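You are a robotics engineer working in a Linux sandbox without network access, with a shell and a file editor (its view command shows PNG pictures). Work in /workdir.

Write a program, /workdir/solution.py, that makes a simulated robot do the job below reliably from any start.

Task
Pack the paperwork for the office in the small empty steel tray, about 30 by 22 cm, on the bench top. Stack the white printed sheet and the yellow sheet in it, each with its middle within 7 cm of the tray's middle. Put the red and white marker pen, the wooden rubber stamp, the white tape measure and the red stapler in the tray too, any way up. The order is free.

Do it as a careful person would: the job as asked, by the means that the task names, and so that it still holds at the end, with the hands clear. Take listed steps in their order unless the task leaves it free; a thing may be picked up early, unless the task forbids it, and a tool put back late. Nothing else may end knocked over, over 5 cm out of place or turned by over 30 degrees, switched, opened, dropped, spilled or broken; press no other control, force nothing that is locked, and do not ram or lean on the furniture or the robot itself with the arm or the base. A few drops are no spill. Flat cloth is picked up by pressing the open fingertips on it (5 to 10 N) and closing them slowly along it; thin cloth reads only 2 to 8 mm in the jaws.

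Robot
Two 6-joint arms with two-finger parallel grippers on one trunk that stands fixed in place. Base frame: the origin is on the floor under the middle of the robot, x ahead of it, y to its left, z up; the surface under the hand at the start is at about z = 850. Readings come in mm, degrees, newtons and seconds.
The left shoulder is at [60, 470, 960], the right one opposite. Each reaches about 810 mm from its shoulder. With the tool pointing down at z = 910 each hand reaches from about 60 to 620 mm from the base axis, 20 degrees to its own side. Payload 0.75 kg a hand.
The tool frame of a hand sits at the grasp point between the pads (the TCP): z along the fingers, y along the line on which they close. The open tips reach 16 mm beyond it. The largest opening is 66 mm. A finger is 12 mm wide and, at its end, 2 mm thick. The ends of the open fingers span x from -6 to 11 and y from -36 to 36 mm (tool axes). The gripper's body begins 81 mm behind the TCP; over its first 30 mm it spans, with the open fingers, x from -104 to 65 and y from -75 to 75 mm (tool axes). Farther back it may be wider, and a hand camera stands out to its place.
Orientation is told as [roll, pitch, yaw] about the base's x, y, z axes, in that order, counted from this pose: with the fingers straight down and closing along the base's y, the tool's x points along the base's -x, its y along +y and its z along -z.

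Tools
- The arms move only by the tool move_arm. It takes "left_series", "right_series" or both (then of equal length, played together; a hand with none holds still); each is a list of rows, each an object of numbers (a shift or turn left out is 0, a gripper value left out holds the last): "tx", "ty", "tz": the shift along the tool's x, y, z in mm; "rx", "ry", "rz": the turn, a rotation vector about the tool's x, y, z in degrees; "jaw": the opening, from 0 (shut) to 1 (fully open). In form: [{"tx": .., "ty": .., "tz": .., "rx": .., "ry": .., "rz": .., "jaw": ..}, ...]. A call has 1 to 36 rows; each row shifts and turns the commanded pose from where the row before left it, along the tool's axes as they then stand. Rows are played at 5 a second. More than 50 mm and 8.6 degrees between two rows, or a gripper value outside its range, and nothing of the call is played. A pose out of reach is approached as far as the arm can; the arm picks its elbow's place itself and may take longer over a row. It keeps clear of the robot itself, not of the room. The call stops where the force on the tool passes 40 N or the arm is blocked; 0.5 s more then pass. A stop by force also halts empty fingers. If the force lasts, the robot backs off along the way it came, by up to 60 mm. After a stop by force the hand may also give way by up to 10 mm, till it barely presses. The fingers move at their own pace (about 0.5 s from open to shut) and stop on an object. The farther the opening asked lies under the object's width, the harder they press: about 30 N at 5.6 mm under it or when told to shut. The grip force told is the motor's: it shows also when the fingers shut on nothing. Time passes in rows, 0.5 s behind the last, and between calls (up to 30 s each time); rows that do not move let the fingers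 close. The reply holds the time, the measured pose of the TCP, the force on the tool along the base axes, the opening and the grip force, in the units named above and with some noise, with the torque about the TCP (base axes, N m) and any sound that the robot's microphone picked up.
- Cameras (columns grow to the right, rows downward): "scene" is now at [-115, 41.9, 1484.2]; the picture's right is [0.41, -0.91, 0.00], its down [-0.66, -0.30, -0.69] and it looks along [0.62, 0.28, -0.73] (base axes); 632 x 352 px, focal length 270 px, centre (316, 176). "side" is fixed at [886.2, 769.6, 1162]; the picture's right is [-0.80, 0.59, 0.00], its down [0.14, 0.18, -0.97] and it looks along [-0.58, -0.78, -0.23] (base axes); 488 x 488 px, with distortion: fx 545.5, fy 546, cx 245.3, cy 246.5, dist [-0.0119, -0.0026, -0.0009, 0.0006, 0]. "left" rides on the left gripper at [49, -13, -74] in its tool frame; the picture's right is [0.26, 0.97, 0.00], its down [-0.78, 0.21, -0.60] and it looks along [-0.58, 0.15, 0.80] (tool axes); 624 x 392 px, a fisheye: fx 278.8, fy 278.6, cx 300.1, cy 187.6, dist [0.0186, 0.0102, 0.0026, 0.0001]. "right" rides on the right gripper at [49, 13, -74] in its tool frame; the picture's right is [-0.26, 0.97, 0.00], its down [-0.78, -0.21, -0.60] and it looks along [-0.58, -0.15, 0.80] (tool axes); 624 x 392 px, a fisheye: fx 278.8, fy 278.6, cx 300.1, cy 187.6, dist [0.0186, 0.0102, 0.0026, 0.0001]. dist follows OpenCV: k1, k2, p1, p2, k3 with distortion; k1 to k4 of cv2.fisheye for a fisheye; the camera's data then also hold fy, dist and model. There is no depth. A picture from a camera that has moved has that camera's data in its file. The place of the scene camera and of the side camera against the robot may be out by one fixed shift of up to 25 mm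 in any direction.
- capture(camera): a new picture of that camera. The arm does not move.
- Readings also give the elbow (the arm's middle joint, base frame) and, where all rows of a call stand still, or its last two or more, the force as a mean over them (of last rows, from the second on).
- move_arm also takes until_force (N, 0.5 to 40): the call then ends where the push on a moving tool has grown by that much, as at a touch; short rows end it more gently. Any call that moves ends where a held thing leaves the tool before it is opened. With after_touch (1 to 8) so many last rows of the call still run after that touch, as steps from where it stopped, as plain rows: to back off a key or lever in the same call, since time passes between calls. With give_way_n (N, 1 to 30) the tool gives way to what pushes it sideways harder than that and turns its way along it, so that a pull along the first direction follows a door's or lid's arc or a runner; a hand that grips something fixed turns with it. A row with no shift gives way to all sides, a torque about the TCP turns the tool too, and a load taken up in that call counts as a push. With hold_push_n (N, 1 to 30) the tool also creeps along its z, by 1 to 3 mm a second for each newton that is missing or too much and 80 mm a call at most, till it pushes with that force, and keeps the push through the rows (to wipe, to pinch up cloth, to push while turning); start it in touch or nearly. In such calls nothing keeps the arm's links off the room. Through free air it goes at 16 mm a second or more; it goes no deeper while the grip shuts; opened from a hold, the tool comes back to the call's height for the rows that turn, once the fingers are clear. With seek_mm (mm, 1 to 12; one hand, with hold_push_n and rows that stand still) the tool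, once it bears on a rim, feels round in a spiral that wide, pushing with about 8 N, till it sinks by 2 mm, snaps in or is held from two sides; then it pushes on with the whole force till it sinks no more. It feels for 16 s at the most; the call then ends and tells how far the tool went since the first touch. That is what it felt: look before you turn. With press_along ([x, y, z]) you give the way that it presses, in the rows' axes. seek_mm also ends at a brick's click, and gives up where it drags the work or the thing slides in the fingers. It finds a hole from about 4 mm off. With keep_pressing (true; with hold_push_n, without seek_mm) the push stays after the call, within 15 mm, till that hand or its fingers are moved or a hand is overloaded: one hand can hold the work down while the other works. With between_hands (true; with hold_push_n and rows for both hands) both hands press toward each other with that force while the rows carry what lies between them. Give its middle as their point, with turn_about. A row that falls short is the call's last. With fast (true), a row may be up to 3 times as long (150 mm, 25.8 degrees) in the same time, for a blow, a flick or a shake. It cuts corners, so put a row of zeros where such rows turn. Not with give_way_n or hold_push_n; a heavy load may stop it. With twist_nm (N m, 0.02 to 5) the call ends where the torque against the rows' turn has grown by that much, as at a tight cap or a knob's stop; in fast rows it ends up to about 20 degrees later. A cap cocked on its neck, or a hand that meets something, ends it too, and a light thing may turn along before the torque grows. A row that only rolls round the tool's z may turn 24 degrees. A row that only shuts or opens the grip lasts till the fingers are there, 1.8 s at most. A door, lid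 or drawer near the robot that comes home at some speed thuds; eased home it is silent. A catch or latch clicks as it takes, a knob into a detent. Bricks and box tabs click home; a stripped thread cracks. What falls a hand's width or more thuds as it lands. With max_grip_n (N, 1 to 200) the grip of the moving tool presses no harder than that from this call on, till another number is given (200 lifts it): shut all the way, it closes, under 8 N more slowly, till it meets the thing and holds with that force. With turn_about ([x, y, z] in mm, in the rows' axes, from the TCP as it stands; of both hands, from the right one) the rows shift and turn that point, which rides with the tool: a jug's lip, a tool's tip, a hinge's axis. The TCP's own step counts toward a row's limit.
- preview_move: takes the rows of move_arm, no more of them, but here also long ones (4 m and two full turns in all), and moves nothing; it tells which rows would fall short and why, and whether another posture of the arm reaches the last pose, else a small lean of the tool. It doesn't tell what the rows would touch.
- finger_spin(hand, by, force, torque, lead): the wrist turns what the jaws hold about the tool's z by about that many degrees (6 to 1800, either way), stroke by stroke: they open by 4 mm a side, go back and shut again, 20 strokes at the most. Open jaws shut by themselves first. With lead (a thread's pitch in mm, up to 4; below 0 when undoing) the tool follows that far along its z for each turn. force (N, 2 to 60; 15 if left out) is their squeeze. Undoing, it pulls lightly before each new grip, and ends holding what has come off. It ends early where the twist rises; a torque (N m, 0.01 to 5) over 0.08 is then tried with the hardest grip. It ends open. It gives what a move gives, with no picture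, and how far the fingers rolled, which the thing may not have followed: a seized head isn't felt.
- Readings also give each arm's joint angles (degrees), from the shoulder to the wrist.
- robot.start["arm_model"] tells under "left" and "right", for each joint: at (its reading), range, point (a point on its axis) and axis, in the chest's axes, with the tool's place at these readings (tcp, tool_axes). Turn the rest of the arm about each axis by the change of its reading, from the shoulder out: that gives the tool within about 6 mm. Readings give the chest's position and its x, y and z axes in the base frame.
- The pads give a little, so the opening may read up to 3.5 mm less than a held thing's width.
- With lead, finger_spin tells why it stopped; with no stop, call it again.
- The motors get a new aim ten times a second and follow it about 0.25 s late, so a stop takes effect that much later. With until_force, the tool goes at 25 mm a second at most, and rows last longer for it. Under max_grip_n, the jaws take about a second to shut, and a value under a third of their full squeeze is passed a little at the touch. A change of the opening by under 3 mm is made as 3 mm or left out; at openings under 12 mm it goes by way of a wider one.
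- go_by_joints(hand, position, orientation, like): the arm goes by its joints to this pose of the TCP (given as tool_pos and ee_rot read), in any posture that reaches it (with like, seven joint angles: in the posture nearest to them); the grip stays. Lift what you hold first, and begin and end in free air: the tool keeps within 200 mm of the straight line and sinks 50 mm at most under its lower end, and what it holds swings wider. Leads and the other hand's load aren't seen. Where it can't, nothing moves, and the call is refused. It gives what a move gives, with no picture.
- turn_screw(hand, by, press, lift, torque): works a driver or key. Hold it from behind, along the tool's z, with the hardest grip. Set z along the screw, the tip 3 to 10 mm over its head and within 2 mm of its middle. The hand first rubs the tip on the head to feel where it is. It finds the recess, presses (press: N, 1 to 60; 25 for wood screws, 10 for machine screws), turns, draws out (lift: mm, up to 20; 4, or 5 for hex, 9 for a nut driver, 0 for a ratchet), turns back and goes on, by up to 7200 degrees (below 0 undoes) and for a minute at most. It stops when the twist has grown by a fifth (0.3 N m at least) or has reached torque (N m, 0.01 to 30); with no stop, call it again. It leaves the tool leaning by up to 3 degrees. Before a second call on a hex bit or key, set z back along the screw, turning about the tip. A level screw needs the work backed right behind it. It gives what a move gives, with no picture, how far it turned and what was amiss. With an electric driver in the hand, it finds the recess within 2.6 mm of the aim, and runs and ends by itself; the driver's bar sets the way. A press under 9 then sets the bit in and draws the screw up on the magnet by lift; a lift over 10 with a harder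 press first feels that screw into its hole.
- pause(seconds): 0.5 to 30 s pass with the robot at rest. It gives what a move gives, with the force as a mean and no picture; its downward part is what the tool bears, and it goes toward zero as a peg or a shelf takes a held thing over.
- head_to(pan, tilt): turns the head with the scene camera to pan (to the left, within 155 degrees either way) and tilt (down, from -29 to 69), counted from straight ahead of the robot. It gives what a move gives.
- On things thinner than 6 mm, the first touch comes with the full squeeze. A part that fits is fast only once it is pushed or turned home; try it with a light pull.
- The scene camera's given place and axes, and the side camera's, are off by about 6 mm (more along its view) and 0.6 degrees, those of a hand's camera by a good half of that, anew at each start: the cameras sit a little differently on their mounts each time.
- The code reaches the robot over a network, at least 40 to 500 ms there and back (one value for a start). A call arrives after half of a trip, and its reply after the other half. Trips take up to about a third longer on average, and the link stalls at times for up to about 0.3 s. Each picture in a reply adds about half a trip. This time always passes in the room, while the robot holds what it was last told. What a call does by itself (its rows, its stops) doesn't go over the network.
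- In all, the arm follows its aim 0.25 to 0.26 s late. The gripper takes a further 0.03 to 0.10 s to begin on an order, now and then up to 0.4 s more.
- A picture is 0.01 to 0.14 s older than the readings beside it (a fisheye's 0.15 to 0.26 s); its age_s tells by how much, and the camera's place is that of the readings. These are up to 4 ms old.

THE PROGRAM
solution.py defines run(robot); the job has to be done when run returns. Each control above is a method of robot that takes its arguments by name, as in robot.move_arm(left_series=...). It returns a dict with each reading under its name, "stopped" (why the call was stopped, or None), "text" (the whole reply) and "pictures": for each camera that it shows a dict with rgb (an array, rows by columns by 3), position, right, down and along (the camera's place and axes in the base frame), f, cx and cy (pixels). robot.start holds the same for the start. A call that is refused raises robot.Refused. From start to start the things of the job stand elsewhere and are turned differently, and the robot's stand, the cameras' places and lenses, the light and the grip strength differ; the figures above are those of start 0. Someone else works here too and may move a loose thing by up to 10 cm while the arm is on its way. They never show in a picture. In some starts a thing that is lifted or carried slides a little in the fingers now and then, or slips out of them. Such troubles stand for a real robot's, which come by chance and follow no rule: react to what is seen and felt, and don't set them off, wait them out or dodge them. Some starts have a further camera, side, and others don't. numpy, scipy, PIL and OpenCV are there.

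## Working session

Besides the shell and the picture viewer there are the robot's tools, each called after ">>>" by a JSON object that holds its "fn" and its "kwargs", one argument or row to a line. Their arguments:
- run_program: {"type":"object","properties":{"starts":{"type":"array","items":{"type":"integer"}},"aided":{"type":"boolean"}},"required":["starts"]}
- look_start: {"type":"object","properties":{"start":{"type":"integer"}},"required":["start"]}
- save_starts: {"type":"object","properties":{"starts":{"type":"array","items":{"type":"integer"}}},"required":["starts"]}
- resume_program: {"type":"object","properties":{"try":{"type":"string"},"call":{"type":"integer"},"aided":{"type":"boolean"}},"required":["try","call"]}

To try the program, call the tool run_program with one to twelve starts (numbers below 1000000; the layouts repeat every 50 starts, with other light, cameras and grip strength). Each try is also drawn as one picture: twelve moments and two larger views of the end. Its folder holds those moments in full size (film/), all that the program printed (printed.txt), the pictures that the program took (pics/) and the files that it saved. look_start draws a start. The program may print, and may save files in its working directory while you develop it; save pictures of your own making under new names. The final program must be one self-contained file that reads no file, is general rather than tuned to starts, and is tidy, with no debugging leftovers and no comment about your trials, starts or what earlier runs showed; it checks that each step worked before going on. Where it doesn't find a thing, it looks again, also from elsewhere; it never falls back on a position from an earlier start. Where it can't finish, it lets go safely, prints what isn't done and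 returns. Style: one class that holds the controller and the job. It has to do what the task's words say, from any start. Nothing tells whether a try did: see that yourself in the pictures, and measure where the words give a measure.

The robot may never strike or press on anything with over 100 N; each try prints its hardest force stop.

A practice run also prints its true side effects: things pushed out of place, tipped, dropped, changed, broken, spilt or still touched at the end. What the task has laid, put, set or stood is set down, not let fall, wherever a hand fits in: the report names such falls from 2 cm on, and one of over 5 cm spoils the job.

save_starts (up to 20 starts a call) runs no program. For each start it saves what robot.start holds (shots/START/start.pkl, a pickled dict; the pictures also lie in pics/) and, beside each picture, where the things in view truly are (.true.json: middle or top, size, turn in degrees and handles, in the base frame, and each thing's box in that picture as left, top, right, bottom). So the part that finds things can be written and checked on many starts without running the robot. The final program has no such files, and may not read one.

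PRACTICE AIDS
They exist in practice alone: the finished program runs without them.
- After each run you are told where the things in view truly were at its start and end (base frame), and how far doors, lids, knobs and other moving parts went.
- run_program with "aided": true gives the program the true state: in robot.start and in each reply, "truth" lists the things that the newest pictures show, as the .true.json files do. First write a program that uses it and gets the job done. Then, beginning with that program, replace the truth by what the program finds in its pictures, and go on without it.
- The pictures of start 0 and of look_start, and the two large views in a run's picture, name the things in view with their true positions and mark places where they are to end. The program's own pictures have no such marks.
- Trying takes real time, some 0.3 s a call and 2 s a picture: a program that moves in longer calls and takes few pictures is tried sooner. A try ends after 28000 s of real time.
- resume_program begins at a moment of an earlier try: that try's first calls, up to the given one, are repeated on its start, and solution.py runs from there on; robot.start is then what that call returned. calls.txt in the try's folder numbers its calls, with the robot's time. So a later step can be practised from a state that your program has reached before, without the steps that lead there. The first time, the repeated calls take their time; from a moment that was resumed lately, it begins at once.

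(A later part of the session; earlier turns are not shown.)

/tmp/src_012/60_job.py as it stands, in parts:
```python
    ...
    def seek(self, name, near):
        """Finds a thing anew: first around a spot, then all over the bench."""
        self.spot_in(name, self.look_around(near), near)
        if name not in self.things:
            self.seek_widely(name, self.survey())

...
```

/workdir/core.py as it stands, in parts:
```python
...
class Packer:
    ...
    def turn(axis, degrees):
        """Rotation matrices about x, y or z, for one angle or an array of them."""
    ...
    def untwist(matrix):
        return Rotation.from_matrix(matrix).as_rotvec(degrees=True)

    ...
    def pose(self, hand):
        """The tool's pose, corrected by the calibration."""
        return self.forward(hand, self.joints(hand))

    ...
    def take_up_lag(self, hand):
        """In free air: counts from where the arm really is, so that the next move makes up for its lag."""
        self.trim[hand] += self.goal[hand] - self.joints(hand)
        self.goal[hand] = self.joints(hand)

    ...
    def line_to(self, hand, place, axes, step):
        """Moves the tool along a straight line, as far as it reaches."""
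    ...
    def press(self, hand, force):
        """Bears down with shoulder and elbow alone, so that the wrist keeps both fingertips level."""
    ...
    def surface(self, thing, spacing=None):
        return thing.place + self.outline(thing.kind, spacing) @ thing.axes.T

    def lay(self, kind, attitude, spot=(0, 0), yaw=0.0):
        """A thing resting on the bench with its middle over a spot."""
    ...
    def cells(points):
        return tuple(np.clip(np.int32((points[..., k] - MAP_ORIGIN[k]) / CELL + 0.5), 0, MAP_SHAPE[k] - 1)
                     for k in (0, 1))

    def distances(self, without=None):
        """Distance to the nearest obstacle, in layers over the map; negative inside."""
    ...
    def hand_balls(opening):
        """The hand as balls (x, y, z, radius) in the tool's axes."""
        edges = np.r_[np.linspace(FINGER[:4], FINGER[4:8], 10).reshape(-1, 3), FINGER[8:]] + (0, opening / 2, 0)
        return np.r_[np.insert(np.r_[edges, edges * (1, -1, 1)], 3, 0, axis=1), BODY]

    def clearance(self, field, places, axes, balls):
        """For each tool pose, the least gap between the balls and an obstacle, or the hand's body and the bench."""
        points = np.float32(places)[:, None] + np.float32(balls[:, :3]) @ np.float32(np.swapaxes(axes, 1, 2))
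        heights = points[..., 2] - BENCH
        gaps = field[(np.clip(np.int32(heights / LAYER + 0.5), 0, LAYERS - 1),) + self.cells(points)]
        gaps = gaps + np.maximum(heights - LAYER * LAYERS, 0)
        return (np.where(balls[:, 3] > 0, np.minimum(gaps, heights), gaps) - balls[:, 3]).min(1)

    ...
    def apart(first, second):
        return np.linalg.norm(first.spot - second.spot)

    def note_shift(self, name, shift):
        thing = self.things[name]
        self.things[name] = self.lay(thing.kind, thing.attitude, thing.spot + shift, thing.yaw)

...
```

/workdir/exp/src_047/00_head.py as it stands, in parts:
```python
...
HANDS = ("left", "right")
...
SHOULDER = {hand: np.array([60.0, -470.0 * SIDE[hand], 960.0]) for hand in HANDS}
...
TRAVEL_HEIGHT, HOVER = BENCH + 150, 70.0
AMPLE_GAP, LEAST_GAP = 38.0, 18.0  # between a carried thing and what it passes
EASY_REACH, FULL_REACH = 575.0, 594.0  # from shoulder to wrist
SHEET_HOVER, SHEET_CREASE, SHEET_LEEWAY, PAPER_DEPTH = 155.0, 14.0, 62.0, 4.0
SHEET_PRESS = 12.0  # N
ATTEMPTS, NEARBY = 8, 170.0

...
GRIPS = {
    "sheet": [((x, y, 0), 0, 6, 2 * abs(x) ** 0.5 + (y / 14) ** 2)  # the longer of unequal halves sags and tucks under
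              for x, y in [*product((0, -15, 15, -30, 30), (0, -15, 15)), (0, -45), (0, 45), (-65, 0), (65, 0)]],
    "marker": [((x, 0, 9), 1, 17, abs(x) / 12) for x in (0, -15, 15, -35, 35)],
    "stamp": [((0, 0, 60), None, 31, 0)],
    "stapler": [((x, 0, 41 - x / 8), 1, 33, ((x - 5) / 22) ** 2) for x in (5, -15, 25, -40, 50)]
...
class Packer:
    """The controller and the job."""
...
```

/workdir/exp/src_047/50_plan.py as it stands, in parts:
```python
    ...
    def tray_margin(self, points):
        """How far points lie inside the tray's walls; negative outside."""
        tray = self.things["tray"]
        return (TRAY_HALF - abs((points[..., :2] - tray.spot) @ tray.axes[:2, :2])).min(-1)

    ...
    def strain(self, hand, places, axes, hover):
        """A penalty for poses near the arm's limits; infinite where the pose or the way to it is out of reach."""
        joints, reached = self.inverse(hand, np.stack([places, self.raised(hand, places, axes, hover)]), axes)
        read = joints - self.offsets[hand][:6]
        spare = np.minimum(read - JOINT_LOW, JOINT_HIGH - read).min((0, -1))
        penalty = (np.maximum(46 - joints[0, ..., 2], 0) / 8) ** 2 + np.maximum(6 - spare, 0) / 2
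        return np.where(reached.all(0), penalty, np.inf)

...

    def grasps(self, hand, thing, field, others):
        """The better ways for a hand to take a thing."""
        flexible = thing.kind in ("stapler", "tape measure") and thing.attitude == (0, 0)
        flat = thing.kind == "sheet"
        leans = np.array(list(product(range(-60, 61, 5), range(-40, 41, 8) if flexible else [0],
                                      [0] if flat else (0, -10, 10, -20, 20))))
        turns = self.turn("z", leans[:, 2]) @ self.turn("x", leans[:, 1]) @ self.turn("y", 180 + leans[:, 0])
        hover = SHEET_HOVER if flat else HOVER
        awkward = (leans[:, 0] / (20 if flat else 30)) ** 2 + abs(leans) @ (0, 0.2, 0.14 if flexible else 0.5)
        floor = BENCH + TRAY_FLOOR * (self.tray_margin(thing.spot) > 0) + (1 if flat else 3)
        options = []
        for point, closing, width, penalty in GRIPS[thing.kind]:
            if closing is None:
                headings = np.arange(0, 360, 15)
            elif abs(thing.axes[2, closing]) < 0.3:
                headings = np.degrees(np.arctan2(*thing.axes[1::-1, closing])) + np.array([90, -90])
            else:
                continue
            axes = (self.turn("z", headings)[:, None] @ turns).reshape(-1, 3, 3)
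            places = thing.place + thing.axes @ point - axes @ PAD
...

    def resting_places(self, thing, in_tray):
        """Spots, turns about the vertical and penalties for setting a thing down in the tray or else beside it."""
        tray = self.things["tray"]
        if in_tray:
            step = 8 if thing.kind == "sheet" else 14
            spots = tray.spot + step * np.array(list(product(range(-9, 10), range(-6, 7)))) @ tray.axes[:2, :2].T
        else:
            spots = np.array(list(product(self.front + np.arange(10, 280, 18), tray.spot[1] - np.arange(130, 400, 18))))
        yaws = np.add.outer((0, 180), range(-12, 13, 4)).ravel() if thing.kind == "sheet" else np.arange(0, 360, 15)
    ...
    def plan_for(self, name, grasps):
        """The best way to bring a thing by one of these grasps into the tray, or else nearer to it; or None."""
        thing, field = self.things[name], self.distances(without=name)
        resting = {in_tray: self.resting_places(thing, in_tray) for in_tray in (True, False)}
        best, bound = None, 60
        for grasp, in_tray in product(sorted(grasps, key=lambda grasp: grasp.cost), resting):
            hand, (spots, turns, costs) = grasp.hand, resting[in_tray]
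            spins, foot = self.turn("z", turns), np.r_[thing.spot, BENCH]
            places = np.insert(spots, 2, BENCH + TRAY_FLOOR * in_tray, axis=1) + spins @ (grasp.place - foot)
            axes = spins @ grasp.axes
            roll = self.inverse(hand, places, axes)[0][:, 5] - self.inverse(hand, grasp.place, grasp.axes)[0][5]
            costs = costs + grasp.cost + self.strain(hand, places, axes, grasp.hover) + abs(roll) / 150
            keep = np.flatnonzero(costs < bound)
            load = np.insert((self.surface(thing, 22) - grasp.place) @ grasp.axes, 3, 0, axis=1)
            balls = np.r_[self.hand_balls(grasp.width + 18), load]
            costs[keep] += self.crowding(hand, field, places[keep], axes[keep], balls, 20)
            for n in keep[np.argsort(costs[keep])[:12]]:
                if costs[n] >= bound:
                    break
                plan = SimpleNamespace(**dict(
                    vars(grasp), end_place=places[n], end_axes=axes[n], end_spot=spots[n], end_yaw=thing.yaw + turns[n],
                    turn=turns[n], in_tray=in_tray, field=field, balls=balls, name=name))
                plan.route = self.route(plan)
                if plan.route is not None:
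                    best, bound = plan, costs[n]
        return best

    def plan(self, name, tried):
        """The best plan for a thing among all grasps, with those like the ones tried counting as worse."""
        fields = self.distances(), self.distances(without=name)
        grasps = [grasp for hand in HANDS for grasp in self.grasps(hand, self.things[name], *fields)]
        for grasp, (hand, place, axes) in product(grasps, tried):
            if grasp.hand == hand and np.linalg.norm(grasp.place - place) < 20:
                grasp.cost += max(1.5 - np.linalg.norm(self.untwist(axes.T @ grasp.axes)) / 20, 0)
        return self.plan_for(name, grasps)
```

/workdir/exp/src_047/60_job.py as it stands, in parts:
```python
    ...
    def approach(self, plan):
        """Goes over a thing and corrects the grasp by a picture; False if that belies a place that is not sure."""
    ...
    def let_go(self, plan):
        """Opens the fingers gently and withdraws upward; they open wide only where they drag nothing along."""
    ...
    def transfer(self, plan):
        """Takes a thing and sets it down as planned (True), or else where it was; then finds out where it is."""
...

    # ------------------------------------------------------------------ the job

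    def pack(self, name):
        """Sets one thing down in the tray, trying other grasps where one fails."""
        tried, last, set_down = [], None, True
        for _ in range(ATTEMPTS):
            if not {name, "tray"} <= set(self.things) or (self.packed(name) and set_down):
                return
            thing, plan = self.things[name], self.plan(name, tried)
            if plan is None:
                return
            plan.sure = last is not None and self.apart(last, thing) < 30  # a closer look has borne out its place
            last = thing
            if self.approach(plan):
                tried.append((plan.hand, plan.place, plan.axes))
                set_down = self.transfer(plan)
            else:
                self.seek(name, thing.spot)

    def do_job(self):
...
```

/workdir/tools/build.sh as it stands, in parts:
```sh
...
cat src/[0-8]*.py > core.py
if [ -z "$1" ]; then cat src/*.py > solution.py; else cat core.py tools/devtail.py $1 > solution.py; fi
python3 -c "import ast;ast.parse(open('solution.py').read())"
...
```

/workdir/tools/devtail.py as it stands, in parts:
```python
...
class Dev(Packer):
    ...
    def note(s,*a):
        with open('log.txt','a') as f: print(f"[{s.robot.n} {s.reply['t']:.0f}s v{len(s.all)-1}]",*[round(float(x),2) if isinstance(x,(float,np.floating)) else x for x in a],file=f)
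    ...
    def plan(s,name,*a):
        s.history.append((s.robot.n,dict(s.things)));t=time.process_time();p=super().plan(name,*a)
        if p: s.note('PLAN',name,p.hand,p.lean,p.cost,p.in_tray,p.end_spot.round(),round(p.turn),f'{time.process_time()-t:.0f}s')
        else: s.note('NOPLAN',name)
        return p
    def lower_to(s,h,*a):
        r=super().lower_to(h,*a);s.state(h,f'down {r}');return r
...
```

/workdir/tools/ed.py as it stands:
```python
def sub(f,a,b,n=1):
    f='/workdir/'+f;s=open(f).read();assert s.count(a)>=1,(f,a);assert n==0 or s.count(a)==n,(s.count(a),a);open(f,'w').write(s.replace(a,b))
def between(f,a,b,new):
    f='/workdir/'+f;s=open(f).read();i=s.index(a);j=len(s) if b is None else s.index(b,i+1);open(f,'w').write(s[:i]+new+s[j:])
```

```bash
cd /workdir && for r in 025_start30 035_start80 037_start130 038_start130 038_start80 047_start180; do echo "== $r"; grep -a -i "tape" runs/$r/log.txt 2>/dev/null | cut -c1-170 | head -9; done; cat tools/lg.sh; cat tools/vw.py | head -20
```

```text
== 025_start30
[63 102s v28] spot tape measure True [756. 230.] yaw 219 att 0 score 0.52 | truth d [ 3. -5.] z 883.0 yaw -139.0 tilt 1
[105 242s v34] PLAN tape measure left [-60 -16 -20] 13.19 True [511. 175.] 410 3s
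[109 253s v35] confirm tape measure False [756. 232.] yaw 225 att 0 score 0.34 | truth d [ 3. -4.] z 883.0 yaw -139.0 tilt 1 shift [0.  1.5] [-62.  32.]
[115 268s v38] spot tape measure True [755. 230.] yaw 219 att 0 score 0.54 | truth d [ 2. -5.] z 883.0 yaw -139.0 tilt 1
[115 268s v38] PLAN tape measure left [-60 -16 -20] 12.74 True [511. 175.] 410 2s
[119 287s v39] confirm tape measure False [755. 230.] yaw 225 att 0 score 0.35 | truth d [ 2. -5.] z 883.0 yaw -139.0 tilt 1 shift [0. 0.] [-58.  36.]
[137 322s v42] confirm tape measure False [525. 184.] yaw 263 att 0 score 0.21 | truth d [6. 5.] z 888.0 yaw -103.0 tilt 0 shift [13.5  9. ] [16. 10.]
[143 336s v45] spot tape measure True [521. 176.] yaw 255 att 0 score 0.71 | truth d [ 2. -3.] z 888.0 yaw -103.0 tilt 0
== 035_start80
[63 114s v28] spot tape measure True [756. 230.] yaw 219 att 0 score 0.58 | truth d [ 3. -5.] z 883.0 yaw -139.0 tilt 1
[105 263s v34] PLAN tape measure left [-60 -16 -20] 13.12 True [510. 176.] 411 3s
[109 275s v35] confirm tape measure True [756. 230.] yaw 225 att 0 score 0.45 | truth d [ 3. -5.] z 883.0 yaw -139.0 tilt 1 shift [0. 0.] [0. 0.]
[132 320s v39] confirm tape measure False [515. 182.] yaw 279 att 0 score 0.15 | truth d [-4.  7.] z 890.0 yaw -109.0 tilt 7 shift [4.5 6. ] [-18.  26.]
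[138 336s v42] spot tape measure True [519. 173.] yaw 250 att 0 score 0.64 | truth d [ 0. -2.] z 890.0 yaw -109.0 tilt 7
   >> call 205 MOVED tape measure [519.0, 175.0, 890.0] -> [521.0, 185.0, 889.0] yaw -109.0 -> -105.0 tilt 3
== 037_start130
[63 94s v28] spot tape measure True [756. 231.] yaw 220 att 0 score 0.60 | truth d [ 3. -4.] z 883.0 yaw -139.0 tilt 1
[105 225s v34] PLAN tape measure left [-60 -16 -20] 13.57 True [511. 175.] 409 3s
[109 236s v35] confirm tape measure True [754. 231.] yaw 224 att 0 score 0.54 | truth d [ 2. -4.] z 883.0 yaw -139.0 tilt 1 shift [-1.5  0. ] [-2.  0.]
[127 269s v38] confirm tape measure False [520. 186.] yaw 266 att 0 score 0.23 | truth d [4. 9.] z 888.0 yaw -101.0 tilt 0 shift [ 9.  10.5] [ 4. 24.]
[133 282s v41] spot tape measure True [518. 174.] yaw 257 att 0 score 0.70 | truth d [ 2. -3.] z 888.0 yaw -101.0 tilt 0
== 038_start130
[63 94s v28] spot tape measure True [756. 231.] yaw 219 att 0 score 0.60 | truth d [ 3. -4.] z 883.0 yaw -139.0 tilt 1
[109 231s v38] PLAN tape measure left [-60 -16 -20] 12.93 True [511. 175.] 410 3s
[113 241s v39] confirm tape measure True [754. 231.] yaw 222 att 0 score 0.48 | truth d [ 2. -4.] z 883.0 yaw -139.0 tilt 1 shift [-1.5  0. ] [-4. -2.]
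[131 274s v42] confirm tape measure False [511. 187.] yaw 275 att 0 score 0.20 | truth d [-3. 12.] z 888.0 yaw -104.0 tilt 0 shift [ 0. 12.] [-4. 26.]
[137 287s v45] spot tape measure True [516. 173.] yaw 255 att 0 score 0.70 | truth d [ 2. -2.] z 888.0 yaw -104.0 tilt 0
== 038_start80
[63 114s v28] spot tape measure True [756. 230.] yaw 219 att 0 score 0.58 | truth d [ 3. -5.] z 883.0 yaw -139.0 tilt 1
[109 261s v38] PLAN tape measure left [-60 -16 -20] 13.07 True [510. 175.] 396 3s
[113 273s v39] confirm tape measure True [756. 230.] yaw 225 att 0 score 0.44 | truth d [ 3. -5.] z 883.0 yaw -139.0 tilt 1 shift [0. 0.] [0. 0.]
[133 317s v43] spot tape measure True [756. 187.] yaw 58 att 90 score 0.62 | truth d [ 1. -5.] z 866.0 yaw -122.0 tilt 90
[133 317s v43] NOPLAN tape measure
[280 627s v91] spot tape measure True [759. 187.] yaw 59 att 90 score 0.63 | truth d [ 4. -5.] z 866.0 yaw -122.0 tilt 90
[280 627s v91] NOPLAN tape measure
== 047_start180
[63 107s v28] spot tape measure True [756. 231.] yaw 221 att 0 score 0.63 | truth d [ 3. -4.] z 883.0 yaw -139.0 tilt 1
[113 262s v38] PLAN tape measure left [-60 -16 -20] 13.24 True [511. 174.] 394 2s
[117 272s v39] confirm tape measure True [756. 231.] yaw 224 att 0 score 0.49 | truth d [ 3. -4.] z 883.0 yaw -139.0 tilt 1 shift [0. 0.] [-2.  0.]
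[136 314s v43] spot tape measure True [763. 299.] yaw 71 att 90 score 0.57 | truth d [ 2. -8.] z 866.0 yaw 75.0 tilt 90
[136 314s v43] NOPLAN tape measure
[258 551s v85] spot tape measure True [765. 299.] yaw 70 att 90 score 0.58 | truth d [ 4. -8.] z 866.0 yaw 75.0 tilt 90
[258 551s v85] NOPLAN tape measure
#!/bin/bash
# compact log
sed -E 's/ dq \[[^]]*\]//; s/\[ +/[/g; s/ +/ /g; s/\. /  /g; s/\.\]/]/g; s/ +/ /g; s/the force on the tool passed.*/FORCE/; s/ yaw None//; s/ tilt None//; s/ -> None//' /workdir/runs/$1/log.txt | grep -vE "calibrated|MOVED (mould of|concrete)" | cut -c1-${2:-170}
import sys; sys.path.insert(0,'/workdir/tools')
from lib import *
cols=int(sys.argv[1]);sc=float(sys.argv[2]);ims=[]
for a in sys.argv[3:]:
    if 'start' in a: V=pickle.load(open(f'/workdir/runs/{a}/data.pkl','rb')).get('views') or sum([pickle.load(open(f,'rb')) for f in sorted(__import__('glob').glob(f'/workdir/runs/{a}/views*.pkl'))],[]);r=a;continue
    lo,_,hi=a.partition('-')
    for i in range(int(lo),int(hi or lo)+1):
        im=V[i]['rgb'];f=sc*392/max(im.shape[0],392);im=cv2.resize(im,None,fx=f,fy=f,interpolation=cv2.INTER_AREA if f<1 else cv2.INTER_CUBIC);cv2.putText(im,f'{r[9:]}:{i}',(3,14),0,0.5,(0,255,0),1);ims.append(im)
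mont(ims,cols)
```

```bash
cd /workdir && for r in 035_start80 038_start80 047_start180 038_start130; do echo "== $r"; tools/lg.sh $r 200 | awk '/PLAN tape/{f=1} f{print; n++} n>11{exit}'; done; echo; grep -a -c "left the tool" runs/035_start80/log.txt; grep -a "left the" runs/035_start80/log.txt | cut -c1-200; cat runs/048_start180/printed.txt | cut -c1-220
```

```text
== 035_start80
[105 263s v34] PLAN tape measure left [-60 -16 -20] 13.12 True [510 176] 411 3s
[109 275s v35] confirm tape measure True [756 230] yaw 225 att 0 score 0.45 | truth d [3 -5] z 883.0 yaw -139.0 tilt 1 shift [0 0] [0 0]
[111 280s v35] down True left at [752.8 229.9 909 ] err [-0.1 0.3 0.5] [0.3 0 0.4] F [-24.9, 13.9, 2.8] w 65.9 0.0
[114 283s v36] held True left at [753.7 230.7 907.7] err [0.8 1 -0.8] [0.8 -0.1 0.1] F [-21.5, 12.0, 2.4] w 32.1 26.6
 !! call 115 move_arm {'stopped': 'stopped in row 6 (left hand): FORCE
 !! call 116 move_arm {'stopped': 'stopped in row 4 (left hand): FORCE
[118 292s v36] hauled left at [727.1 216.5 907.8] err [2.2 0.4 -0.7] [-0 -0.2 -0.3] F [30.8, -17.1, -5.1] w 31.8 25.8
 !! call 119 move_arm {'stopped': 'stopped in row 5 (left hand): FORCE
 !! call 120 move_arm {'stopped': 'stopped in row 4 (left hand): FORCE
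[122 300s v36] hauled left at [700.6 204.7 909 ] err [4.2 1.3 0.6] [-0.1 -0.5 0.1] F [25.2, -13.1, -6.6] w 31.6 25.3
[123 303s v36] lifted True left at [685.8 227.6 988.2] err [0 0 0] [0 0 0] F [21.8, -14.4, -6.9] w 31.6 24.9
[125 308s v37] check tray False [440 146] yaw 360 att 0 score 0.46 | truth d [0 -4] z 872.0 yaw 0.0 tilt 0 shift [0 -1.5] [-28 -2]
== 038_start80
[109 261s v38] PLAN tape measure left [-60 -16 -20] 13.07 True [510 175] 396 3s
[113 273s v39] confirm tape measure True [756 230] yaw 225 att 0 score 0.44 | truth d [3 -5] z 883.0 yaw -139.0 tilt 1 shift [0 0] [0 0]
[115 278s v39] down True left at [753.8 229.9 911.4] err [0.9 0.3 2.9] [0.1 -0.4 0.5] F [-3.4, 1.4, 4.1] w 65.9 0.2
[118 281s v40] held True left at [753.9 230.2 908.8] err [1 0.6 0.3] [0.3 -0.3 0.5] F [-24.9, 14.7, 3.2] w 32.3 26.3
 !! call 119 move_arm {'stopped': 'stopped in row 6 (left hand): FORCE
 !! call 120 move_arm {'stopped': 'stopped in row 4 (left hand): FORCE
[122 290s v40] hauled left at [726.1 213 908.6] err [1.3 -3.1 0.1] [0.3 -0.7 -0.6] F [27.7, -16.3, -6.1] w 32.2 26.4
 !! call 123 move_arm {'stopped': 'stopped in row 5 (left hand): FORCE
 >> call 124 MOVED mould oil pot [730.0, 130.0, 872.0] -> [725.0, 112.0, 872.0] yaw -90.0 -> -98.0 tilt 0
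 !! call 124 move_arm {'stopped': 'stopped in row 8 (left hand): the held thing left the tool; the commanded pose is now the measured one'}
[124 295s v40] lifted False left at [712.6 240.8 1011.3] err [0 0 0] [0 0 0] F [-10.7, 6.5, -2.3] w 0.0 21.1
[124 295s v40] delivered False left at [712.6 240.8 1011.3] err [0 0 0] [0 0 0] F [-10.7, 6.5, -2.3] w 0.0 21.1
== 047_start180
[113 262s v38] PLAN tape measure left [-60 -16 -20] 13.24 True [511 174] 394 2s
[117 272s v39] confirm tape measure True [756 231] yaw 224 att 0 score 0.49 | truth d [3 -4] z 883.0 yaw -139.0 tilt 1 shift [0 0] [-2 0]
[119 277s v39] down True left at [752 230.5 909.8] err [-0.8 -0.3 1.3] [-0.2 0.2 0.1] F [-24.7, 12.5, 3.8] w 65.9 0.1
[122 281s v40] held True left at [753.7 229.6 911.6] err [0.9 -1.2 3.1] [-0.2 -0.5 -0.1] F [-12.4, 6.8, 3.7] w 32.2 24.8
 !! call 123 move_arm {'stopped': 'stopped in row 6 (left hand): FORCE
 !! call 124 move_arm {'stopped': 'stopped in row 4 (left hand): FORCE
[126 289s v40] hauled left at [726.4 218.3 912.9] err [1.6 1.1 4.5] [-0 -0.6 -0.2] F [28.9, -15.4, -5.7] w 31.7 23.2
 !! call 127 move_arm {'stopped': 'stopped in row 10 (left hand): the held thing left the tool; the commanded pose is now the measured one'}
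[127 293s v40] lifted False left at [709.8 247 1033 ] err [0 0 0] [0 0 0] F [-17.3, 9.4, -5.6] w 0.0 19.0
[127 293s v40] delivered False left at [709.8 247 1033 ] err [0 0 0] [0 0 0] F [-17.3, 9.4, -5.6] w 0.0 19.0
[136 314s v43] spot tape measure True [763 299] yaw 71 att 90 score 0.57 | truth d [2 -8] z 866.0 yaw 75.0 tilt 90
[136 314s v43] NOPLAN tape measure
== 038_start130
[109 231s v38] PLAN tape measure left [-60 -16 -20] 12.93 True [511 175] 410 3s
[113 241s v39] confirm tape measure True [754 231] yaw 222 att 0 score 0.48 | truth d [2 -4] z 883.0 yaw -139.0 tilt 1 shift [-1.5 0 ] [-4 -2]
[115 245s v39] down True left at [752.3 230.2 911.4] err [0.9 -0.6 2.9] [-0 -0.2 0.1] F [-21.1, 11.4, 3.1] w 66.1 0.0
[118 248s v40] held True left at [752.8 228.5 911.7] err [1.5 -2.4 3.3] [-0.1 -0.7 -0.2] F [-9.7, 5.6, 3.2] w 32.2 31.8
 !! call 119 move_arm {'stopped': 'stopped in row 6 (left hand): FORCE
 !! call 120 move_arm {'stopped': 'stopped in row 4 (left hand): FORCE
[122 256s v40] hauled left at [726.5 215.4 912.5] err [3.2 -1.8 4 ] [0.1 -0.8 -0.7] F [27.6, -14.9, -5.9] w 31.6 29.2
[123 259s v40] lifted True left at [710.5 250.7 1037.9] err [0 0 0] [0 0 0] F [2.9, -1.4, -11.6] w 31.6 30.0
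[127 269s v41] down True left at [510 171.8 917.2] err [0.8 -1 5.7] [-0.4 -0.7 -0.2] F [-17.2, 18.6, 4.3] w 31.6 29.9
 >> call 128 MOVED cube test sheet [440.0, 140.0, 856.0] -> [434.0, 134.0, 856.0]
 >> call 128 MOVED delivery note [443.0, 150.0, 861.0] -> [436.0, 146.0, 861.0]
[131 274s v42] confirm tape measure False [511 187] yaw 275 att 0 score 0.20 | truth d [-3 12] z 888.0 yaw -104.0 tilt 0 shift [0 12] [-4 26]

1
   !! call 146 move_arm {'stopped': 'stopped in row 5 (right hand): the held thing left the tool; the commanded pose is now the measured one'}
before 289.3 [726. 218. 912.] F [29.2, -14.2, -5.8] w 31.7 23.0 [730.0, 219.0, 887.0] -154.0 15 in hand [16.  6. 10.] -90.0
up 291.5 [720. 221. 932.] F [26.5, -14.8, -9.0] w 31.7 22.8 [723.0, 223.0, 907.0] -155.0 15 in hand [17.  7. 10.] -90.0
up 293.4 [718. 224. 945.] F [26.0, -13.4, -8.9] w 31.7 23.5 [721.0, 225.0, 920.0] -155.0 15 in hand [16.  6. 10.] -90.0
up 295.4 [716. 227. 957.] F [28.1, -15.3, -8.2] w 31.7 23.1 [719.0, 228.0, 933.0] -155.0 15 in hand [16.  6.  9.] -90.0
up 297.3 [714. 230. 968.] F [25.2, -13.9, -7.4] w 31.7 23.1 [717.0, 231.0, 944.0] -155.0 15 in hand [16.  6.  9.] -90.0
up 299.8 [712. 232. 991.] F [-15.9, 8.9, -3.1] w 0.0 19.6 [735.0, 195.0, 866.0] -100.0 90 in hand [110.  -7.  66.] -90.0
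up 301.9 [714. 239. 995.] F [8.4, -5.6, -5.8] w 0.0 19.6 [735.0, 195.0, 866.0] -100.0 90 in hand [116. -13.  65.] -90.0
up 304.3 [ 710.  247. 1025.] F [11.4, -5.8, -5.8] w 0.0 19.4 [735.0, 195.0, 866.0] -100.0 90 in hand [143. -13.  81.] -90.0
```

```bash
cd /workdir && python3 - <<'E'
import glob,re,os
n=0
for f in sorted(glob.glob('runs/0[234]*/log.txt')):
    L=open(f,errors='ignore').read().splitlines()
    if not any('PLAN stamp' in l for l in L) or not any('PLAN white' in l for l in L): continue
    n+=1;cur=None;out=[]
    for i,l in enumerate(L):
        m=re.search(r'\] PLAN (\w+ ?\w*?) (left|right) (\[[^\]]*\])',l)
        if m: cur=m.group(1);lean=m.group(3)
        if 'delivered False' in l:
            nx=[x for x in L[i:] if 'spot '+cur in x][:1]
            w=re.search(r' w ([\d.-]+)',l).group(1)
            z=re.search(r'at \[([^\]]*)\]',l).group(1).split()[-1]
            out.append(f"{cur} {lean} w{w} z{z} -> "+(re.sub(r'.*spot \D+(True|False)',r'\1',nx[0]).split('score')[0]+nx[0].split('tilt')[-1] if nx else '?'))
    for o in out: print(f[5:-8],o)
print(n)
E
```

```text
023_start16 yellow sheet [0 0 0] w0.0 z1022.7 -> True [420. 368.] yaw 88 att 0  None open 0.93 top 866.0
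023_start16 tape measure [-5  0  0] w0.0 z966.5 -> True [580. 330.] yaw 215 att 0  1
023_start18 tape measure [-15   0   0] w0.0 z982.3 -> True [613. 229.] yaw 85 att 90  60
023_start19 yellow sheet [0 0 0] w0.0 z1020.9 -> True [390. 416.] yaw 55 att 0  None open 0.9 top 899.0
027_start57 stapler [35  0  0] w0.0 z954.6 -> True [ 585. -236.] yaw 71 att 0  0
029_start67 tape measure [0 0 0] w0.0 z969.1 -> True [498. 246.] yaw 183 att 0  1
036_start85 tape measure [15  0  0] w0.0 z970.3 -> True [597. 241.] yaw 107 att 0  1
038_start80 tape measure [-60 -16 -20] w0.0 z1011.3 -> True [756. 187.] yaw 58 att 90  90
038_start80 marker [35  0  0] w0.0 z955.4 -> True [ 542. -150.] yaw 268 att 0  18
040_start100 tape measure [15  0  0] w0.0 z976.5 -> True [577. 248.] yaw 270 att 0  1
045_start117 stapler [40  0  0] w0.0 z978.6 -> True [ 656. -176.] yaw 352 att 0  0
047_start180 tape measure [-60 -16 -20] w0.0 z1033. -> True [763. 299.] yaw 71 att 90  90
105
```

```bash
cd /workdir && ls -lt exp | head -20; for f in exp/x5.py exp/x6.py exp/x7.py; do echo "== $f"; head -c 1800 $f; done; cat tools/mkres.py | cut -c1-260; tools/lg.sh 023_start18 150 | awk '/PLAN tape/{f=1} f{print; n++} n>16{exit}'
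```

```text
total 172
-rw-r--r-- 1 agent agent 68095 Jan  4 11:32 final_049.py
drwxr-xr-x 2 agent agent  4096 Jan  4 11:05 src_047
-rw-r--r-- 1 agent agent   534 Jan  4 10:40 x8.py
drwxr-xr-x 2 agent agent  4096 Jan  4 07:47 src_041
-rw-r--r-- 1 agent agent    70 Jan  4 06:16 x7.py
-rw-r--r-- 1 agent agent 46334 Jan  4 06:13 dry4.txt
drwxr-xr-x 2 agent agent  4096 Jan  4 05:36 src_036
-rw-r--r-- 1 agent agent    55 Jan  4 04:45 relB.py
-rw-r--r-- 1 agent agent   578 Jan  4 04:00 relA.py
-rw-r--r-- 1 agent agent   190 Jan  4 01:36 x6.py
-rw-r--r-- 1 agent agent  1476 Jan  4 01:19 x5.py
-rw-r--r-- 1 agent agent   284 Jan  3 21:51 x4.py
-rw-r--r-- 1 agent agent   530 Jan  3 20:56 x3.py
-rw-r--r-- 1 agent agent  1288 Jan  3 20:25 x2.py
-rw-r--r-- 1 agent agent   440 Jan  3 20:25 faults.py
== exp/x5.py
def experiment(d):
    h='left'
    def tray(): return np.array(d.truth['sample tray']['centre'])
    d.look('scene')
    plan=d.plan('tape measure',[]);print(plan.place.round(),d.pose(h)[0].round(),d.forward(h,plan.route[0])[0].round())
    d.trim[h]=np.array([0,-1.5,-0.3,0,0,0])
    def mk(rise,pace):
        ends=((plan.place, plan.axes), (plan.end_place, plan.end_axes))
        start, end = (d.raised(h, place, axes, rise, limit) - axes[:, 2] * HAND_LENGTH for (place, axes), limit in zip(ends, (EASY_REACH, FULL_REACH)))
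        shares = np.r_[0, d.ease(np.linalg.norm(end - start) / pace)]
        axes = d.turn("z", shares * 0) @ plan.axes
        places = start + shares[:, None] * (end - start) + axes[..., 2] * HAND_LENGTH
        return d.inverse(h, places, axes)[0]
    plan.route=mk(102,26);d.lift(plan);d.anchor(h)
    for rise,pace in ((102,26),(94,26),(86,26),(86,10),(80,10),(80,26),(74,10),(68,10),(74,26),(62,10),(68,26)):
        d.lower_to(h,plan.place+(0,0,3),plan.axes,99)
        t0=tray()
        plan.route=mk(rise,pace);ok=d.lift(plan);z0=d.pose(h)[0][2]
        ok2=d.pass_along(h,plan.route[1:]);z1=d.pose(h)[0][2];d.look('scene')
        print(rise,pace,ok,ok2,'lift err',round(z0-d.forward(h,plan.route[0])[0][2]),'end err',round(z1-d.forward(h,plan.route[-1])[0][2]),round(d.pose(h)[0][2]-z1),'tray',tray()-t0,'tape z',d.truth['tape measure']['centre'][2])
        d.turn_back(plan)
        if np.linalg.norm(tray()[:2]-(440,200))>25: break
== exp/x6.py
def experiment(d):
    print([(n,d.packed(n)) for n in ITEMS], d.tray_margin(d.surface(d.things['marker'])).min())
    for n in SOLIDS: d.pack(n)
    print([(n,d.packed(n)) for n in ITEMS])
== exp/x7.py
def experiment(d):
    d.pack('marker')
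    print(d.packed('marker'))
"""mkres.py RUN -> tools/res.py: literal with the world of that run, for resume_program"""
import sys,pickle,zlib,base64
d=pickle.load(open(f'/workdir/runs/{sys.argv[1]}/data.pkl','rb'))
w=dict(d['world'],mount=d['mount'])
if len(sys.argv)>2: w['things']=[t for n,t in d['history'] if n<=int(sys.argv[2])][-1]
open('/workdir/tools/res.py','w').write(f'''
import zlib,base64
RES=pickle.loads(zlib.decompress(base64.b64decode({base64.b64encode(zlib.compress(pickle.dumps(w)))!r})))
def run(robot):
    robot.start.setdefault('pictures',{{}})
    for h in HANDS: robot.start['pictures'].setdefault(h,dict(position=np.zeros(3),right=[1,0,0],down=[0,1,0],along=[0,0,1]))
    d=Dev(robot);vars(d).update(RES);d.snapshot()
    for h in HANDS: d.goal[h]=d.joints(h)
    try: experiment(d)
    finally: d.dump()
''')
[105 225s v35] PLAN tape measure left [-15 0 0] 1.77 True [461 194] -1 4s
[109 233s v36] confirm tape measure True [591 214] yaw 103 att 0 score 0.65 | truth d [2 2] z 883.0 yaw 106.0 tilt 1 shift [0 -1.5] [0 0]
[111 236s v36] down True left at [591.4 212.9 908.5] err [0.4 0.5 -1 ] [0.1 0 -0.1] F [19.2, -7.5, -0.2] w 66.1 0.0
[114 240s v37] held True left at [590.7 212.9 907.9] err [-0.3 0.5 -1.6] [0.1 0 -0.3] F [-0.3, 0.3, -2.0] w 31.9 28.3
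[115 242s v37] lifted True left at [569.4 223.1 969.4] err [0 0 0] [0 0 0] F [-1.0, 0.0, -12.1] w 31.9 28.2
[117 245s v37] FAULT dropped False left at [566.8 219.6 982.3] err [2.8 0.3 6.6] [-0.6 -1.6 0.3] F [23.3, -8.4, 1.8] w 0.0 22.4
[117 245s v37] delivered False left at [566.8 219.6 982.3] err [2.8 0.3 6.6] [-0.6 -1.6 0.3] F [23.3, -8.4, 1.8] w 0.0 22.4
[128 268s v40] spot tape measure True [613 229] yaw 85 att 90 score 0.66 | truth d [-1 1] z 880.0 yaw 90.0 tilt 60
[128 268s v40] NOPLAN tape measure
[128 268s v40] PLAN marker right [25 0 0] 0.69 True [307 138] -23 3s
[133 291s v41] confirm marker True [562 -272] yaw 113 att 0 score 0.76 | truth d [2 0] z 859.0 yaw 114.0 tilt 0 shift [1.5 -1.5] [0 0]
[135 294s v41] down True right at [564.1 -276.1 869.8] err [0.9 -0.6 1 ] [-0 -0.4 0.2] F [4.2, 0.3, 5.4] w 47.0 0.0
[138 297s v42] held True right at [563.4 -276.6 866.6] err [0.2 -1.1 -2.2] [0.1 -0.2 -0 ] F [3.9, 0.2, 5.0] w 15.7 28.2
[139 299s v42] lifted True right at [561.8 -275.1 933.7] err [0 0 0] [0 0 0] F [1.0, 0.0, -8.4] w 15.7 28.4
 >> call 142 MOVED delivery note [394.0, 149.0, 876.0] -> [386.0, 147.0, 892.0]
[143 308s v43] down True right at [305.3 132.8 871.8] err [-1.8 -0.4 0 ] [-0 -0.1 0 ] F [3.6, 6.1, 5.5] w 15.7 28.7
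[147 312s v44] confirm marker True [306 139] yaw 90 att 0 score 0.69 | truth d [2 2] z 863.0 yaw 90.0 tilt 1 shift [-1.5 1.5] [-2 2]
```

```bash
cd /workdir && cat tools/ed.py && python3 - <<'E'
import sys; sys.path.insert(0,'tools')
from ed import *
P='src/50_plan.py'; J='src/60_job.py'; H='src/00_head.py'
def rep(f,a,b):
    s=open(f).read(); assert s.count(a)==1,(f,a,s.count(a)); open(f,'w').write(s.replace(a,b))
rep(H,'SHEET_PRESS = 12.0  # N','SHEET_PRESS, SLIDE_PRESS = 12.0, 5.0  # N')
rep(P,'''    def grasps(self, hand, thing, field, others):
        """The better ways for a hand to take a thing."""''','''    def grasps(self, hand, thing, grips, field, others):
        """The better ways for a hand to take a thing by one of these grips."""''')
rep(P,'in GRIPS[thing.kind]:','in grips:')
rep(P,'''            load = np.insert((self.surface(thing, 22) - grasp.place) @ grasp.axes, 3, 0, axis=1)
            balls = np.r_[self.hand_balls(grasp.width + 18), load]
''','''            balls = self.loaded_balls(grasp, thing)
''')
rep(P,'''    def resting_places(self''','''    def loaded_balls(self, grasp, thing):
        """The hand as it lets go and the thing in it, as balls in the tool's axes."""
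        load = np.insert((self.surface(thing, 22) - grasp.place) @ grasp.axes, 3, 0, axis=1)
        return np.r_[self.hand_balls(grasp.width + 18), load]

    def resting_places(self''')
rep(P,'''        fields = self.distances(), self.distances(without=name)
        grasps = [grasp for hand in HANDS for grasp in self.grasps(hand, self.things[name], *fields)]
''','''        thing, fields = self.things[name], (self.distances(), self.distances(without=name))
        grasps = [grasp for hand in HANDS for grasp in self.grasps(hand, thing, GRIPS[thing.kind], *fields)]
''')
rep(P,'''        return self.plan_for(name, grasps)
''','''        return self.plan_for(name, grasps)

    def plan_drag(self, name):
        """The best way to set the fingertips on top of a thing and drag it nearer in a straight line, or None."""
        thing, field = self.things[name], self.distances(without=name)
        grips = [((np.r_[thing.spot, self.surface(thing)[:, 2].max()] - thing.place) @ thing.axes, None, 0, 0)]
        shifts = np.concatenate([length * self.turn("z", range(0, 360, 6))[..., 0] for length in range(30, 160, 15)])
        best, bound = None, 40
        for hand in HANDS:
            reach = np.r_[thing.spot - SHOULDER[hand][:2], 0]
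            gains = np.linalg.norm(reach) - np.maximum(np.linalg.norm(reach + shifts, axis=1), NEAR_REACH)
            for touch in self.grasps(hand, thing, grips, field, field):
                balls = self.loaded_balls(touch, thing)
                gaps = np.min([self.clearance(field, touch.place + share * shifts, touch.axes[None], balls)
                               for share in np.linspace(0.1, 1, 10)], 0)
                costs = (touch.cost + self.strain(hand, touch.place + shifts, touch.axes, HOVER)
                         + np.maximum(10 - gaps, 0) ** 2 / 20 - np.where(gains > 15, gains / 15, -np.inf))
                if costs.min() < bound:
                    best, bound = SimpleNamespace(**vars(touch), name=name, shift=shifts[costs.argmin()]), costs.min()
        return best
''')
rep(H,'EASY_REACH, FULL_REACH = 575.0, 594.0','NEAR_REACH, EASY_REACH, FULL_REACH = 420.0, 575.0, 594.0')
rep(J,'''    # ------------------------------------------------------------------ the job
''','''    def drag(self, plan):
        """Presses on a thing and drags it over the bench; then finds out where it is."""
        hand, goal = plan.hand, self.things[plan.name].spot + plan.shift[:2]
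        if self.lower_to(hand, plan.place, plan.axes, 35):
            self.press(hand, SLIDE_PRESS)
            self.take_up_lag(hand)
            place, axes = self.pose(hand)
            for _ in range(3):
                if self.line_to(hand, place + plan.shift, axes, 6):
                    break
            self.press(hand, -SLIDE_PRESS)
        self.let_go(plan)
        self.seek(plan.name, goal)

    # ------------------------------------------------------------------ the job
''')
rep(J,'''            if plan is None:
                return
            plan.sure = last is not None and self.apart(last, thing) < 30  # a closer look has borne out its place
            last = thing
            if self.approach(plan):
                tried.append((plan.hand, plan.place, plan.axes))
                set_down = self.transfer(plan)
            else:
                self.seek(name, thing.spot)
''','''            hemmed_in = plan is None and thing.attitude != (0, 0) and self.tray_margin(thing.spot) < 0
            if hemmed_in:
                plan = self.plan_drag(name)
            if plan is None:
                return
            plan.sure = last is not None and self.apart(last, thing) < 30  # a closer look has borne out its place
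            last = thing
            if not self.approach(plan):
                self.seek(name, thing.spot)
            elif hemmed_in:
                self.drag(plan)
            else:
                tried.append((plan.hand, plan.place, plan.axes))
                set_down = self.transfer(plan)
''')
rep('tools/devtail.py','''    def lower_to(s,h,*a):''','''    def plan_drag(s,name):
        t=time.process_time();p=super().plan_drag(name)
        if p: s.note('DRAG',name,p.hand,p.lean,p.cost,p.shift.round(),f'{time.process_time()-t:.0f}s')
        else: s.note('NODRAG',name)
        return p
    def lower_to(s,h,*a):''')
E
cat > tools/dry6.py <<'E'
"""drag plans for a tape that has toppled"""
import sys; sys.path.insert(0,'tools')
from off import *
cv2.setNumThreads(1)
seen=set();tot=[0,0]
for r in sys.argv[1:]:
    r=os.path.basename(r);lay=int(r[9:])%50
    if lay in seen: continue
    seen.add(lay);rng=np.random.default_rng(lay)
    d=pickle.load(open(f'runs/{r}/data.pkl','rb'));w=d['world']
    P=Packer.__new__(Packer);P.offsets=d['offsets'];P.things,P.front,P.ground=dict(d['history'][0][1]),w['front'],w['ground']
    n='tape measure';t=P.things[n];F=P.distances(without=n)[0].copy();k=0
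    for _ in range(100):
        s=rng.choice([0,180]);yaw=t.yaw+s+rng.uniform(-45,45)
        m=P.lay(t.kind,(90,0),t.spot,yaw);m=P.lay(t.kind,(90,0),t.spot+(-18,3)+m.axes[:2,2]*rng.uniform(25,60),yaw)
        S=P.surface(m,8)
        if F[P.cells(S)].min()<1 or P.tray_margin(S).max()>-3: continue
        P.things[n]=m;k+=1;o=f"{lay:2} tray {P.things['tray'].spot.round().astype(int)} {m.spot.round().astype(int)}"
        for j in range(5):
            p=P.plan(n,[])
            if p: o+=f' OK {p.hand[0]}{p.cost:.0f}';break
            q=P.plan_drag(n)
            if not q: o+=' STUCK';break
            f=P.distances(without=n);b=P.loaded_balls(q,P.things[n])
            g=min(P.clearance(f,(q.place+s*q.shift)[None],q.axes[None],b)[0] for s in np.linspace(0,1,40))
            P.note_shift(n,q.shift[:2]);o+=f' -{q.hand[0]}{q.lean[0]} c{q.cost:.0f} g{g:.0f}> {P.things[n].spot.round().astype(int)}'
        if j or not p: print(o,flush=True);tot[0]+=1;tot[1]+=bool(p)
        if k==2: break
print(tot)
E
tools/build.sh tools/job.py; timeout 570 python3 tools/dry6.py runs/040_start10[0-5] runs/041_* runs/043_start11[3458] runs/045_start12[12] runs/046_start128 runs/047_start13[46] runs/047_start180
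```

```text
def sub(f,a,b,n=1):
    f='/workdir/'+f;s=open(f).read();assert s.count(a)>=1,(f,a);assert n==0 or s.count(a)==n,(s.count(a),a);open(f,'w').write(s.replace(a,b))
def between(f,a,b,new):
    f='/workdir/'+f;s=open(f).read();i=s.index(a);j=len(s) if b is None else s.index(b,i+1);open(f,'w').write(s[:i]+new+s[j:])
 0 tray [393 196] [600 231] -l10 c0 g8> [600 276] -l5 c0 g2> [569 423] OK l59
 0 tray [393 196] [614 264] -l10 c0 g4> [539 394] OK l35
 1 tray [385 198] [560 366] -l0 c0 g16> [475 428] OK l32
 2 tray [394 194] [615 245] -l10 c0 g3> [568 388] OK l36
 2 tray [394 194] [614 227] -l15 c0 g8> [583 374] -l0 c0 g29> [473 423] OK l32
 3 tray [386 153] [493 323] -l0 c0 g22> [463 357] OK l33
 4 tray [386 100] [592 162] -l-15 c0 g4> [577 311] -l0 c0 g12> [467 390] OK l35
 4 tray [386 100] [592 167] -l15 c0 g3> [576 316] -l0 c0 g12> [466 365] OK l35
 8 tray [468 106] [569 261] -l0 c0 g10> [452 328] OK l35
 9 tray [394 146] [593 276] -l0 c0 g6> [492 388] OK l32
11 tray [402  93] [616 219] -l15 c0 g11> [495 308] OK l35
11 tray [402  93] [624 188] -l-20 c0 g7> [549 318] -l0 c0 g42> [471 388] OK l32
12 tray [437 200] [644 267] -l-15 c0 g3> [630 402] -l5 c0 g22> [481 417] OK l35
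12 tray [437 200] [649 249] -l-20 c0 g8> [617 396] -l0 c0 g32> [475 442] OK l32
13 tray [394  50] [594 196] -l10 c0 g6> [465 271] OK l32
13 tray [394  50] [563 199] -l5 c0 g13> [433 274] OK l34
14 tray [389 200] [706 266] -l-35 c2 g-8> [563 219] -l0 c1 g-4> [452 320] OK l54
14 tray [389 200] [718 279] -l35 c1 g2> [692 264] -l30 c1 g-12> [564 223] -l0 c1 g-4> [453 323] OK l53
15 tray [386 101] [694 185] -l-40 c2 g2> [584 136] -l-20 c0 g6> [569 285] -l0 c0 g26> [468 376] OK l35
18 tray [390 152] [627 196] -l-20 c0 g2> [591 222] -l-10 c0 g-2> [575 371] -l0 c0 g6> [472 393] OK l38
18 tray [390 152] [623 190] -l20 c0 g3> [603 213] -l10 c0 g4> [571 359] -l0 c0 g14> [471 392] OK l32
21 tray [445 192] [649 175] -l-30 c1 g2> [649 325] -l15 c0 g2> [512 386] OK l35
21 tray [445 192] [653 185] -l-30 c1 g3> [644 275] -l-15 c0 g6> [644 335] -l10 c0 g7> [501 381] OK l33
22 tray [427 136] [733 273] -l-40 c2 g-9> [711 253] -l-35 c1 g-20> [568 206] -l5 c2 g-4> [438 281] STUCK
22 tray [427 136] [725 236] -l-40 c2 g-4> [691 206] -l35 c2 g-11> [561 131] -l15 c18 g-4> [424 192] OK l32
28 tray [392 102] [595  66] -l-30 c2 g2> [595 216] -l10 c0 g6> [506 338] OK l35
28 tray [392 102] [605  77] -l-30 c1 g6> [590 227] -l5 c0 g2> [489 338] OK l33
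```

```bash
cd /workdir && python3 - <<'E'
import sys; sys.path.insert(0,'tools')
from ed import *
P='src/50_plan.py'; J='src/60_job.py'; H='src/00_head.py'
between(P,'    def plan(self, name, tried):',None,'''    def plan_drag(self, name, field):
        """The best way to set the fingertips on top of a thing and drag it nearer in a straight line, or None."""
        thing = self.things[name]
        grips = [((np.r_[thing.spot, self.surface(thing)[:, 2].max()] - thing.place) @ thing.axes, None, 0, 0)]
        shifts = np.concatenate([length * self.turn("z", range(0, 360, 6))[..., 0] for length in range(30, 160, 15)])
        best, bound = None, CRAMPED
        for hand in HANDS:
            reach = np.r_[thing.spot - SHOULDER[hand][:2], 0]
            gains = np.linalg.norm(reach) - np.maximum(np.linalg.norm(reach + shifts, axis=1), NEAR_REACH)
            for touch in self.grasps(hand, thing, grips, field, field):
                balls = self.loaded_balls(touch, thing)
                gaps = np.min([self.clearance(field, touch.place + share * shifts, touch.axes[None], balls)
                               for share in np.linspace(0.2, 1, 9)], 0)
                costs = touch.cost + self.strain(hand, touch.place + shifts, touch.axes, HOVER) - gains / 15
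                costs += np.where((gaps > 0) & (gains > 15), np.maximum(10 - gaps, 0) ** 2 / 20, np.inf)
                if costs.min() < bound:
                    best, bound = SimpleNamespace(**vars(touch), name=name, drag=shifts[costs.argmin()]), costs.min()
        return best

    def plan(self, name, tried):
        """The best plan for a thing, with grasps like those tried counting as worse; a toppled one may need room."""
        thing, fields = self.things[name], (self.distances(), self.distances(without=name))
        grasps = [grasp for hand in HANDS for grasp in self.grasps(hand, thing, GRIPS[thing.kind], *fields)]
        for grasp, (hand, place, axes) in product(grasps, tried):
            if grasp.hand == hand and np.linalg.norm(grasp.place - place) < 20:
                grasp.cost += max(1.5 - np.linalg.norm(self.untwist(axes.T @ grasp.axes)) / 20, 0)
        plan = self.plan_for(name, grasps)
        if thing.attitude != (0, 0) and self.tray_margin(thing.spot) < 0 and (plan is None or plan.cost > CRAMPED):
            return self.plan_drag(name, fields[1]) or plan
        return plan

''')
sub(P,'best, bound = None, 60','best, bound = None, HOPELESS')
sub(P,'balls=balls, name=name))','balls=balls, name=name, drag=None))')
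sub(H,'ATTEMPTS, NEARBY = 8, 170.0','ATTEMPTS, NEARBY = 10, 170.0\nCRAMPED, HOPELESS = 45, 60  # penalties of a plan')
sub(J,'''            hemmed_in = plan is None and thing.attitude != (0, 0) and self.tray_margin(thing.spot) < 0
            if hemmed_in:
                plan = self.plan_drag(name)
''','')
sub(J,'elif hemmed_in:','elif plan.drag is not None:')
sub(J,'plan.shift','plan.drag',0)
between('tools/devtail.py','    def plan_drag(s,name):','    def lower_to','')
sub('tools/devtail.py',"        if p: s.note('PLAN'","        if p and p.drag is not None: s.note('DRAG',name,p.hand,p.lean,p.cost,p.drag.round(),f'{time.process_time()-t:.0f}s')\n        elif p: s.note('PLAN'")
between('tools/dry6.py','            p=P.plan(n,[])','            f=P.distances','''            p=q=P.plan(n,[])
            if not q: o+=' STUCK';break
            if p.drag is None: o+=f' OK {p.hand[0]}{p.cost:.0f}';break
''')
E
tools/build.sh tools/job.py; (timeout 570 python3 tools/dry6.py runs/040_start10[024] runs/041_start112 runs/043_start11[458]  > /tmp/a.txt & timeout 570 python3 tools/dry6.py runs/045_start12[12] runs/046_start128 runs/047_start13[46] runs/047_start180 runs/045_start119; wait; cat /tmp/a.txt); ls runs/023_start18 runs/038_start80; cat exp/faults.py
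```

```text
runs/023_start18:
calls.txt
data.pkl
film
film.png
log.txt
pics
printed.txt
solution.py
views0.pkl
views1.pkl
views2.pkl

runs/038_start80:
calls.txt
data.pkl
film
film.png
log.txt
pics
printed.txt
solution.py
views0.pkl
views1.pkl
views2.pkl
FAULTS=[((669,-159),{'drop stamp':0.4,'drop marker':0.5}),
((573,-107),{'drop white sheet':0.45,'drop stapler':0.3}),
((604,-5),{'drop yellow sheet':0.25,'drop tape measure':0.3}),
((670,-168),{'tray white sheet':(50,-30),'drop stapler':0.55,'drop stamp':0.6}),
((594,-118),{'shift white sheet':(70,20),'shift stapler':(55,0),'drop tape measure':0.2}),
((641,0),{'drop yellow sheet':0.6,'shift marker':(45,0),'shift tape measure':(0,28)})]Traceback (most recent call last):
  File "/workdir/tools/dry6.py", line 24, in <module>
    g=min(P.clearance(f,(q.place+s*q.shift)[None],q.axes[None],b)[0] for s in np.linspace(0,1,40))
  File "/workdir/tools/dry6.py", line 24, in <genexpr>
    g=min(P.clearance(f,(q.place+s*q.shift)[None],q.axes[None],b)[0] for s in np.linspace(0,1,40))
                                   ^^^^^^^
AttributeError: 'types.SimpleNamespace' object has no attribute 'shift'
Traceback (most recent call last):
  File "/workdir/tools/dry6.py", line 24, in <module>
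    g=min(P.clearance(f,(q.place+s*q.shift)[None],q.axes[None],b)[0] for s in np.linspace(0,1,40))
  File "/workdir/tools/dry6.py", line 24, in <genexpr>
    g=min(P.clearance(f,(q.place+s*q.shift)[None],q.axes[None],b)[0] for s in np.linspace(0,1,40))
                                   ^^^^^^^
AttributeError: 'types.SimpleNamespace' object has no attribute 'shift'
```

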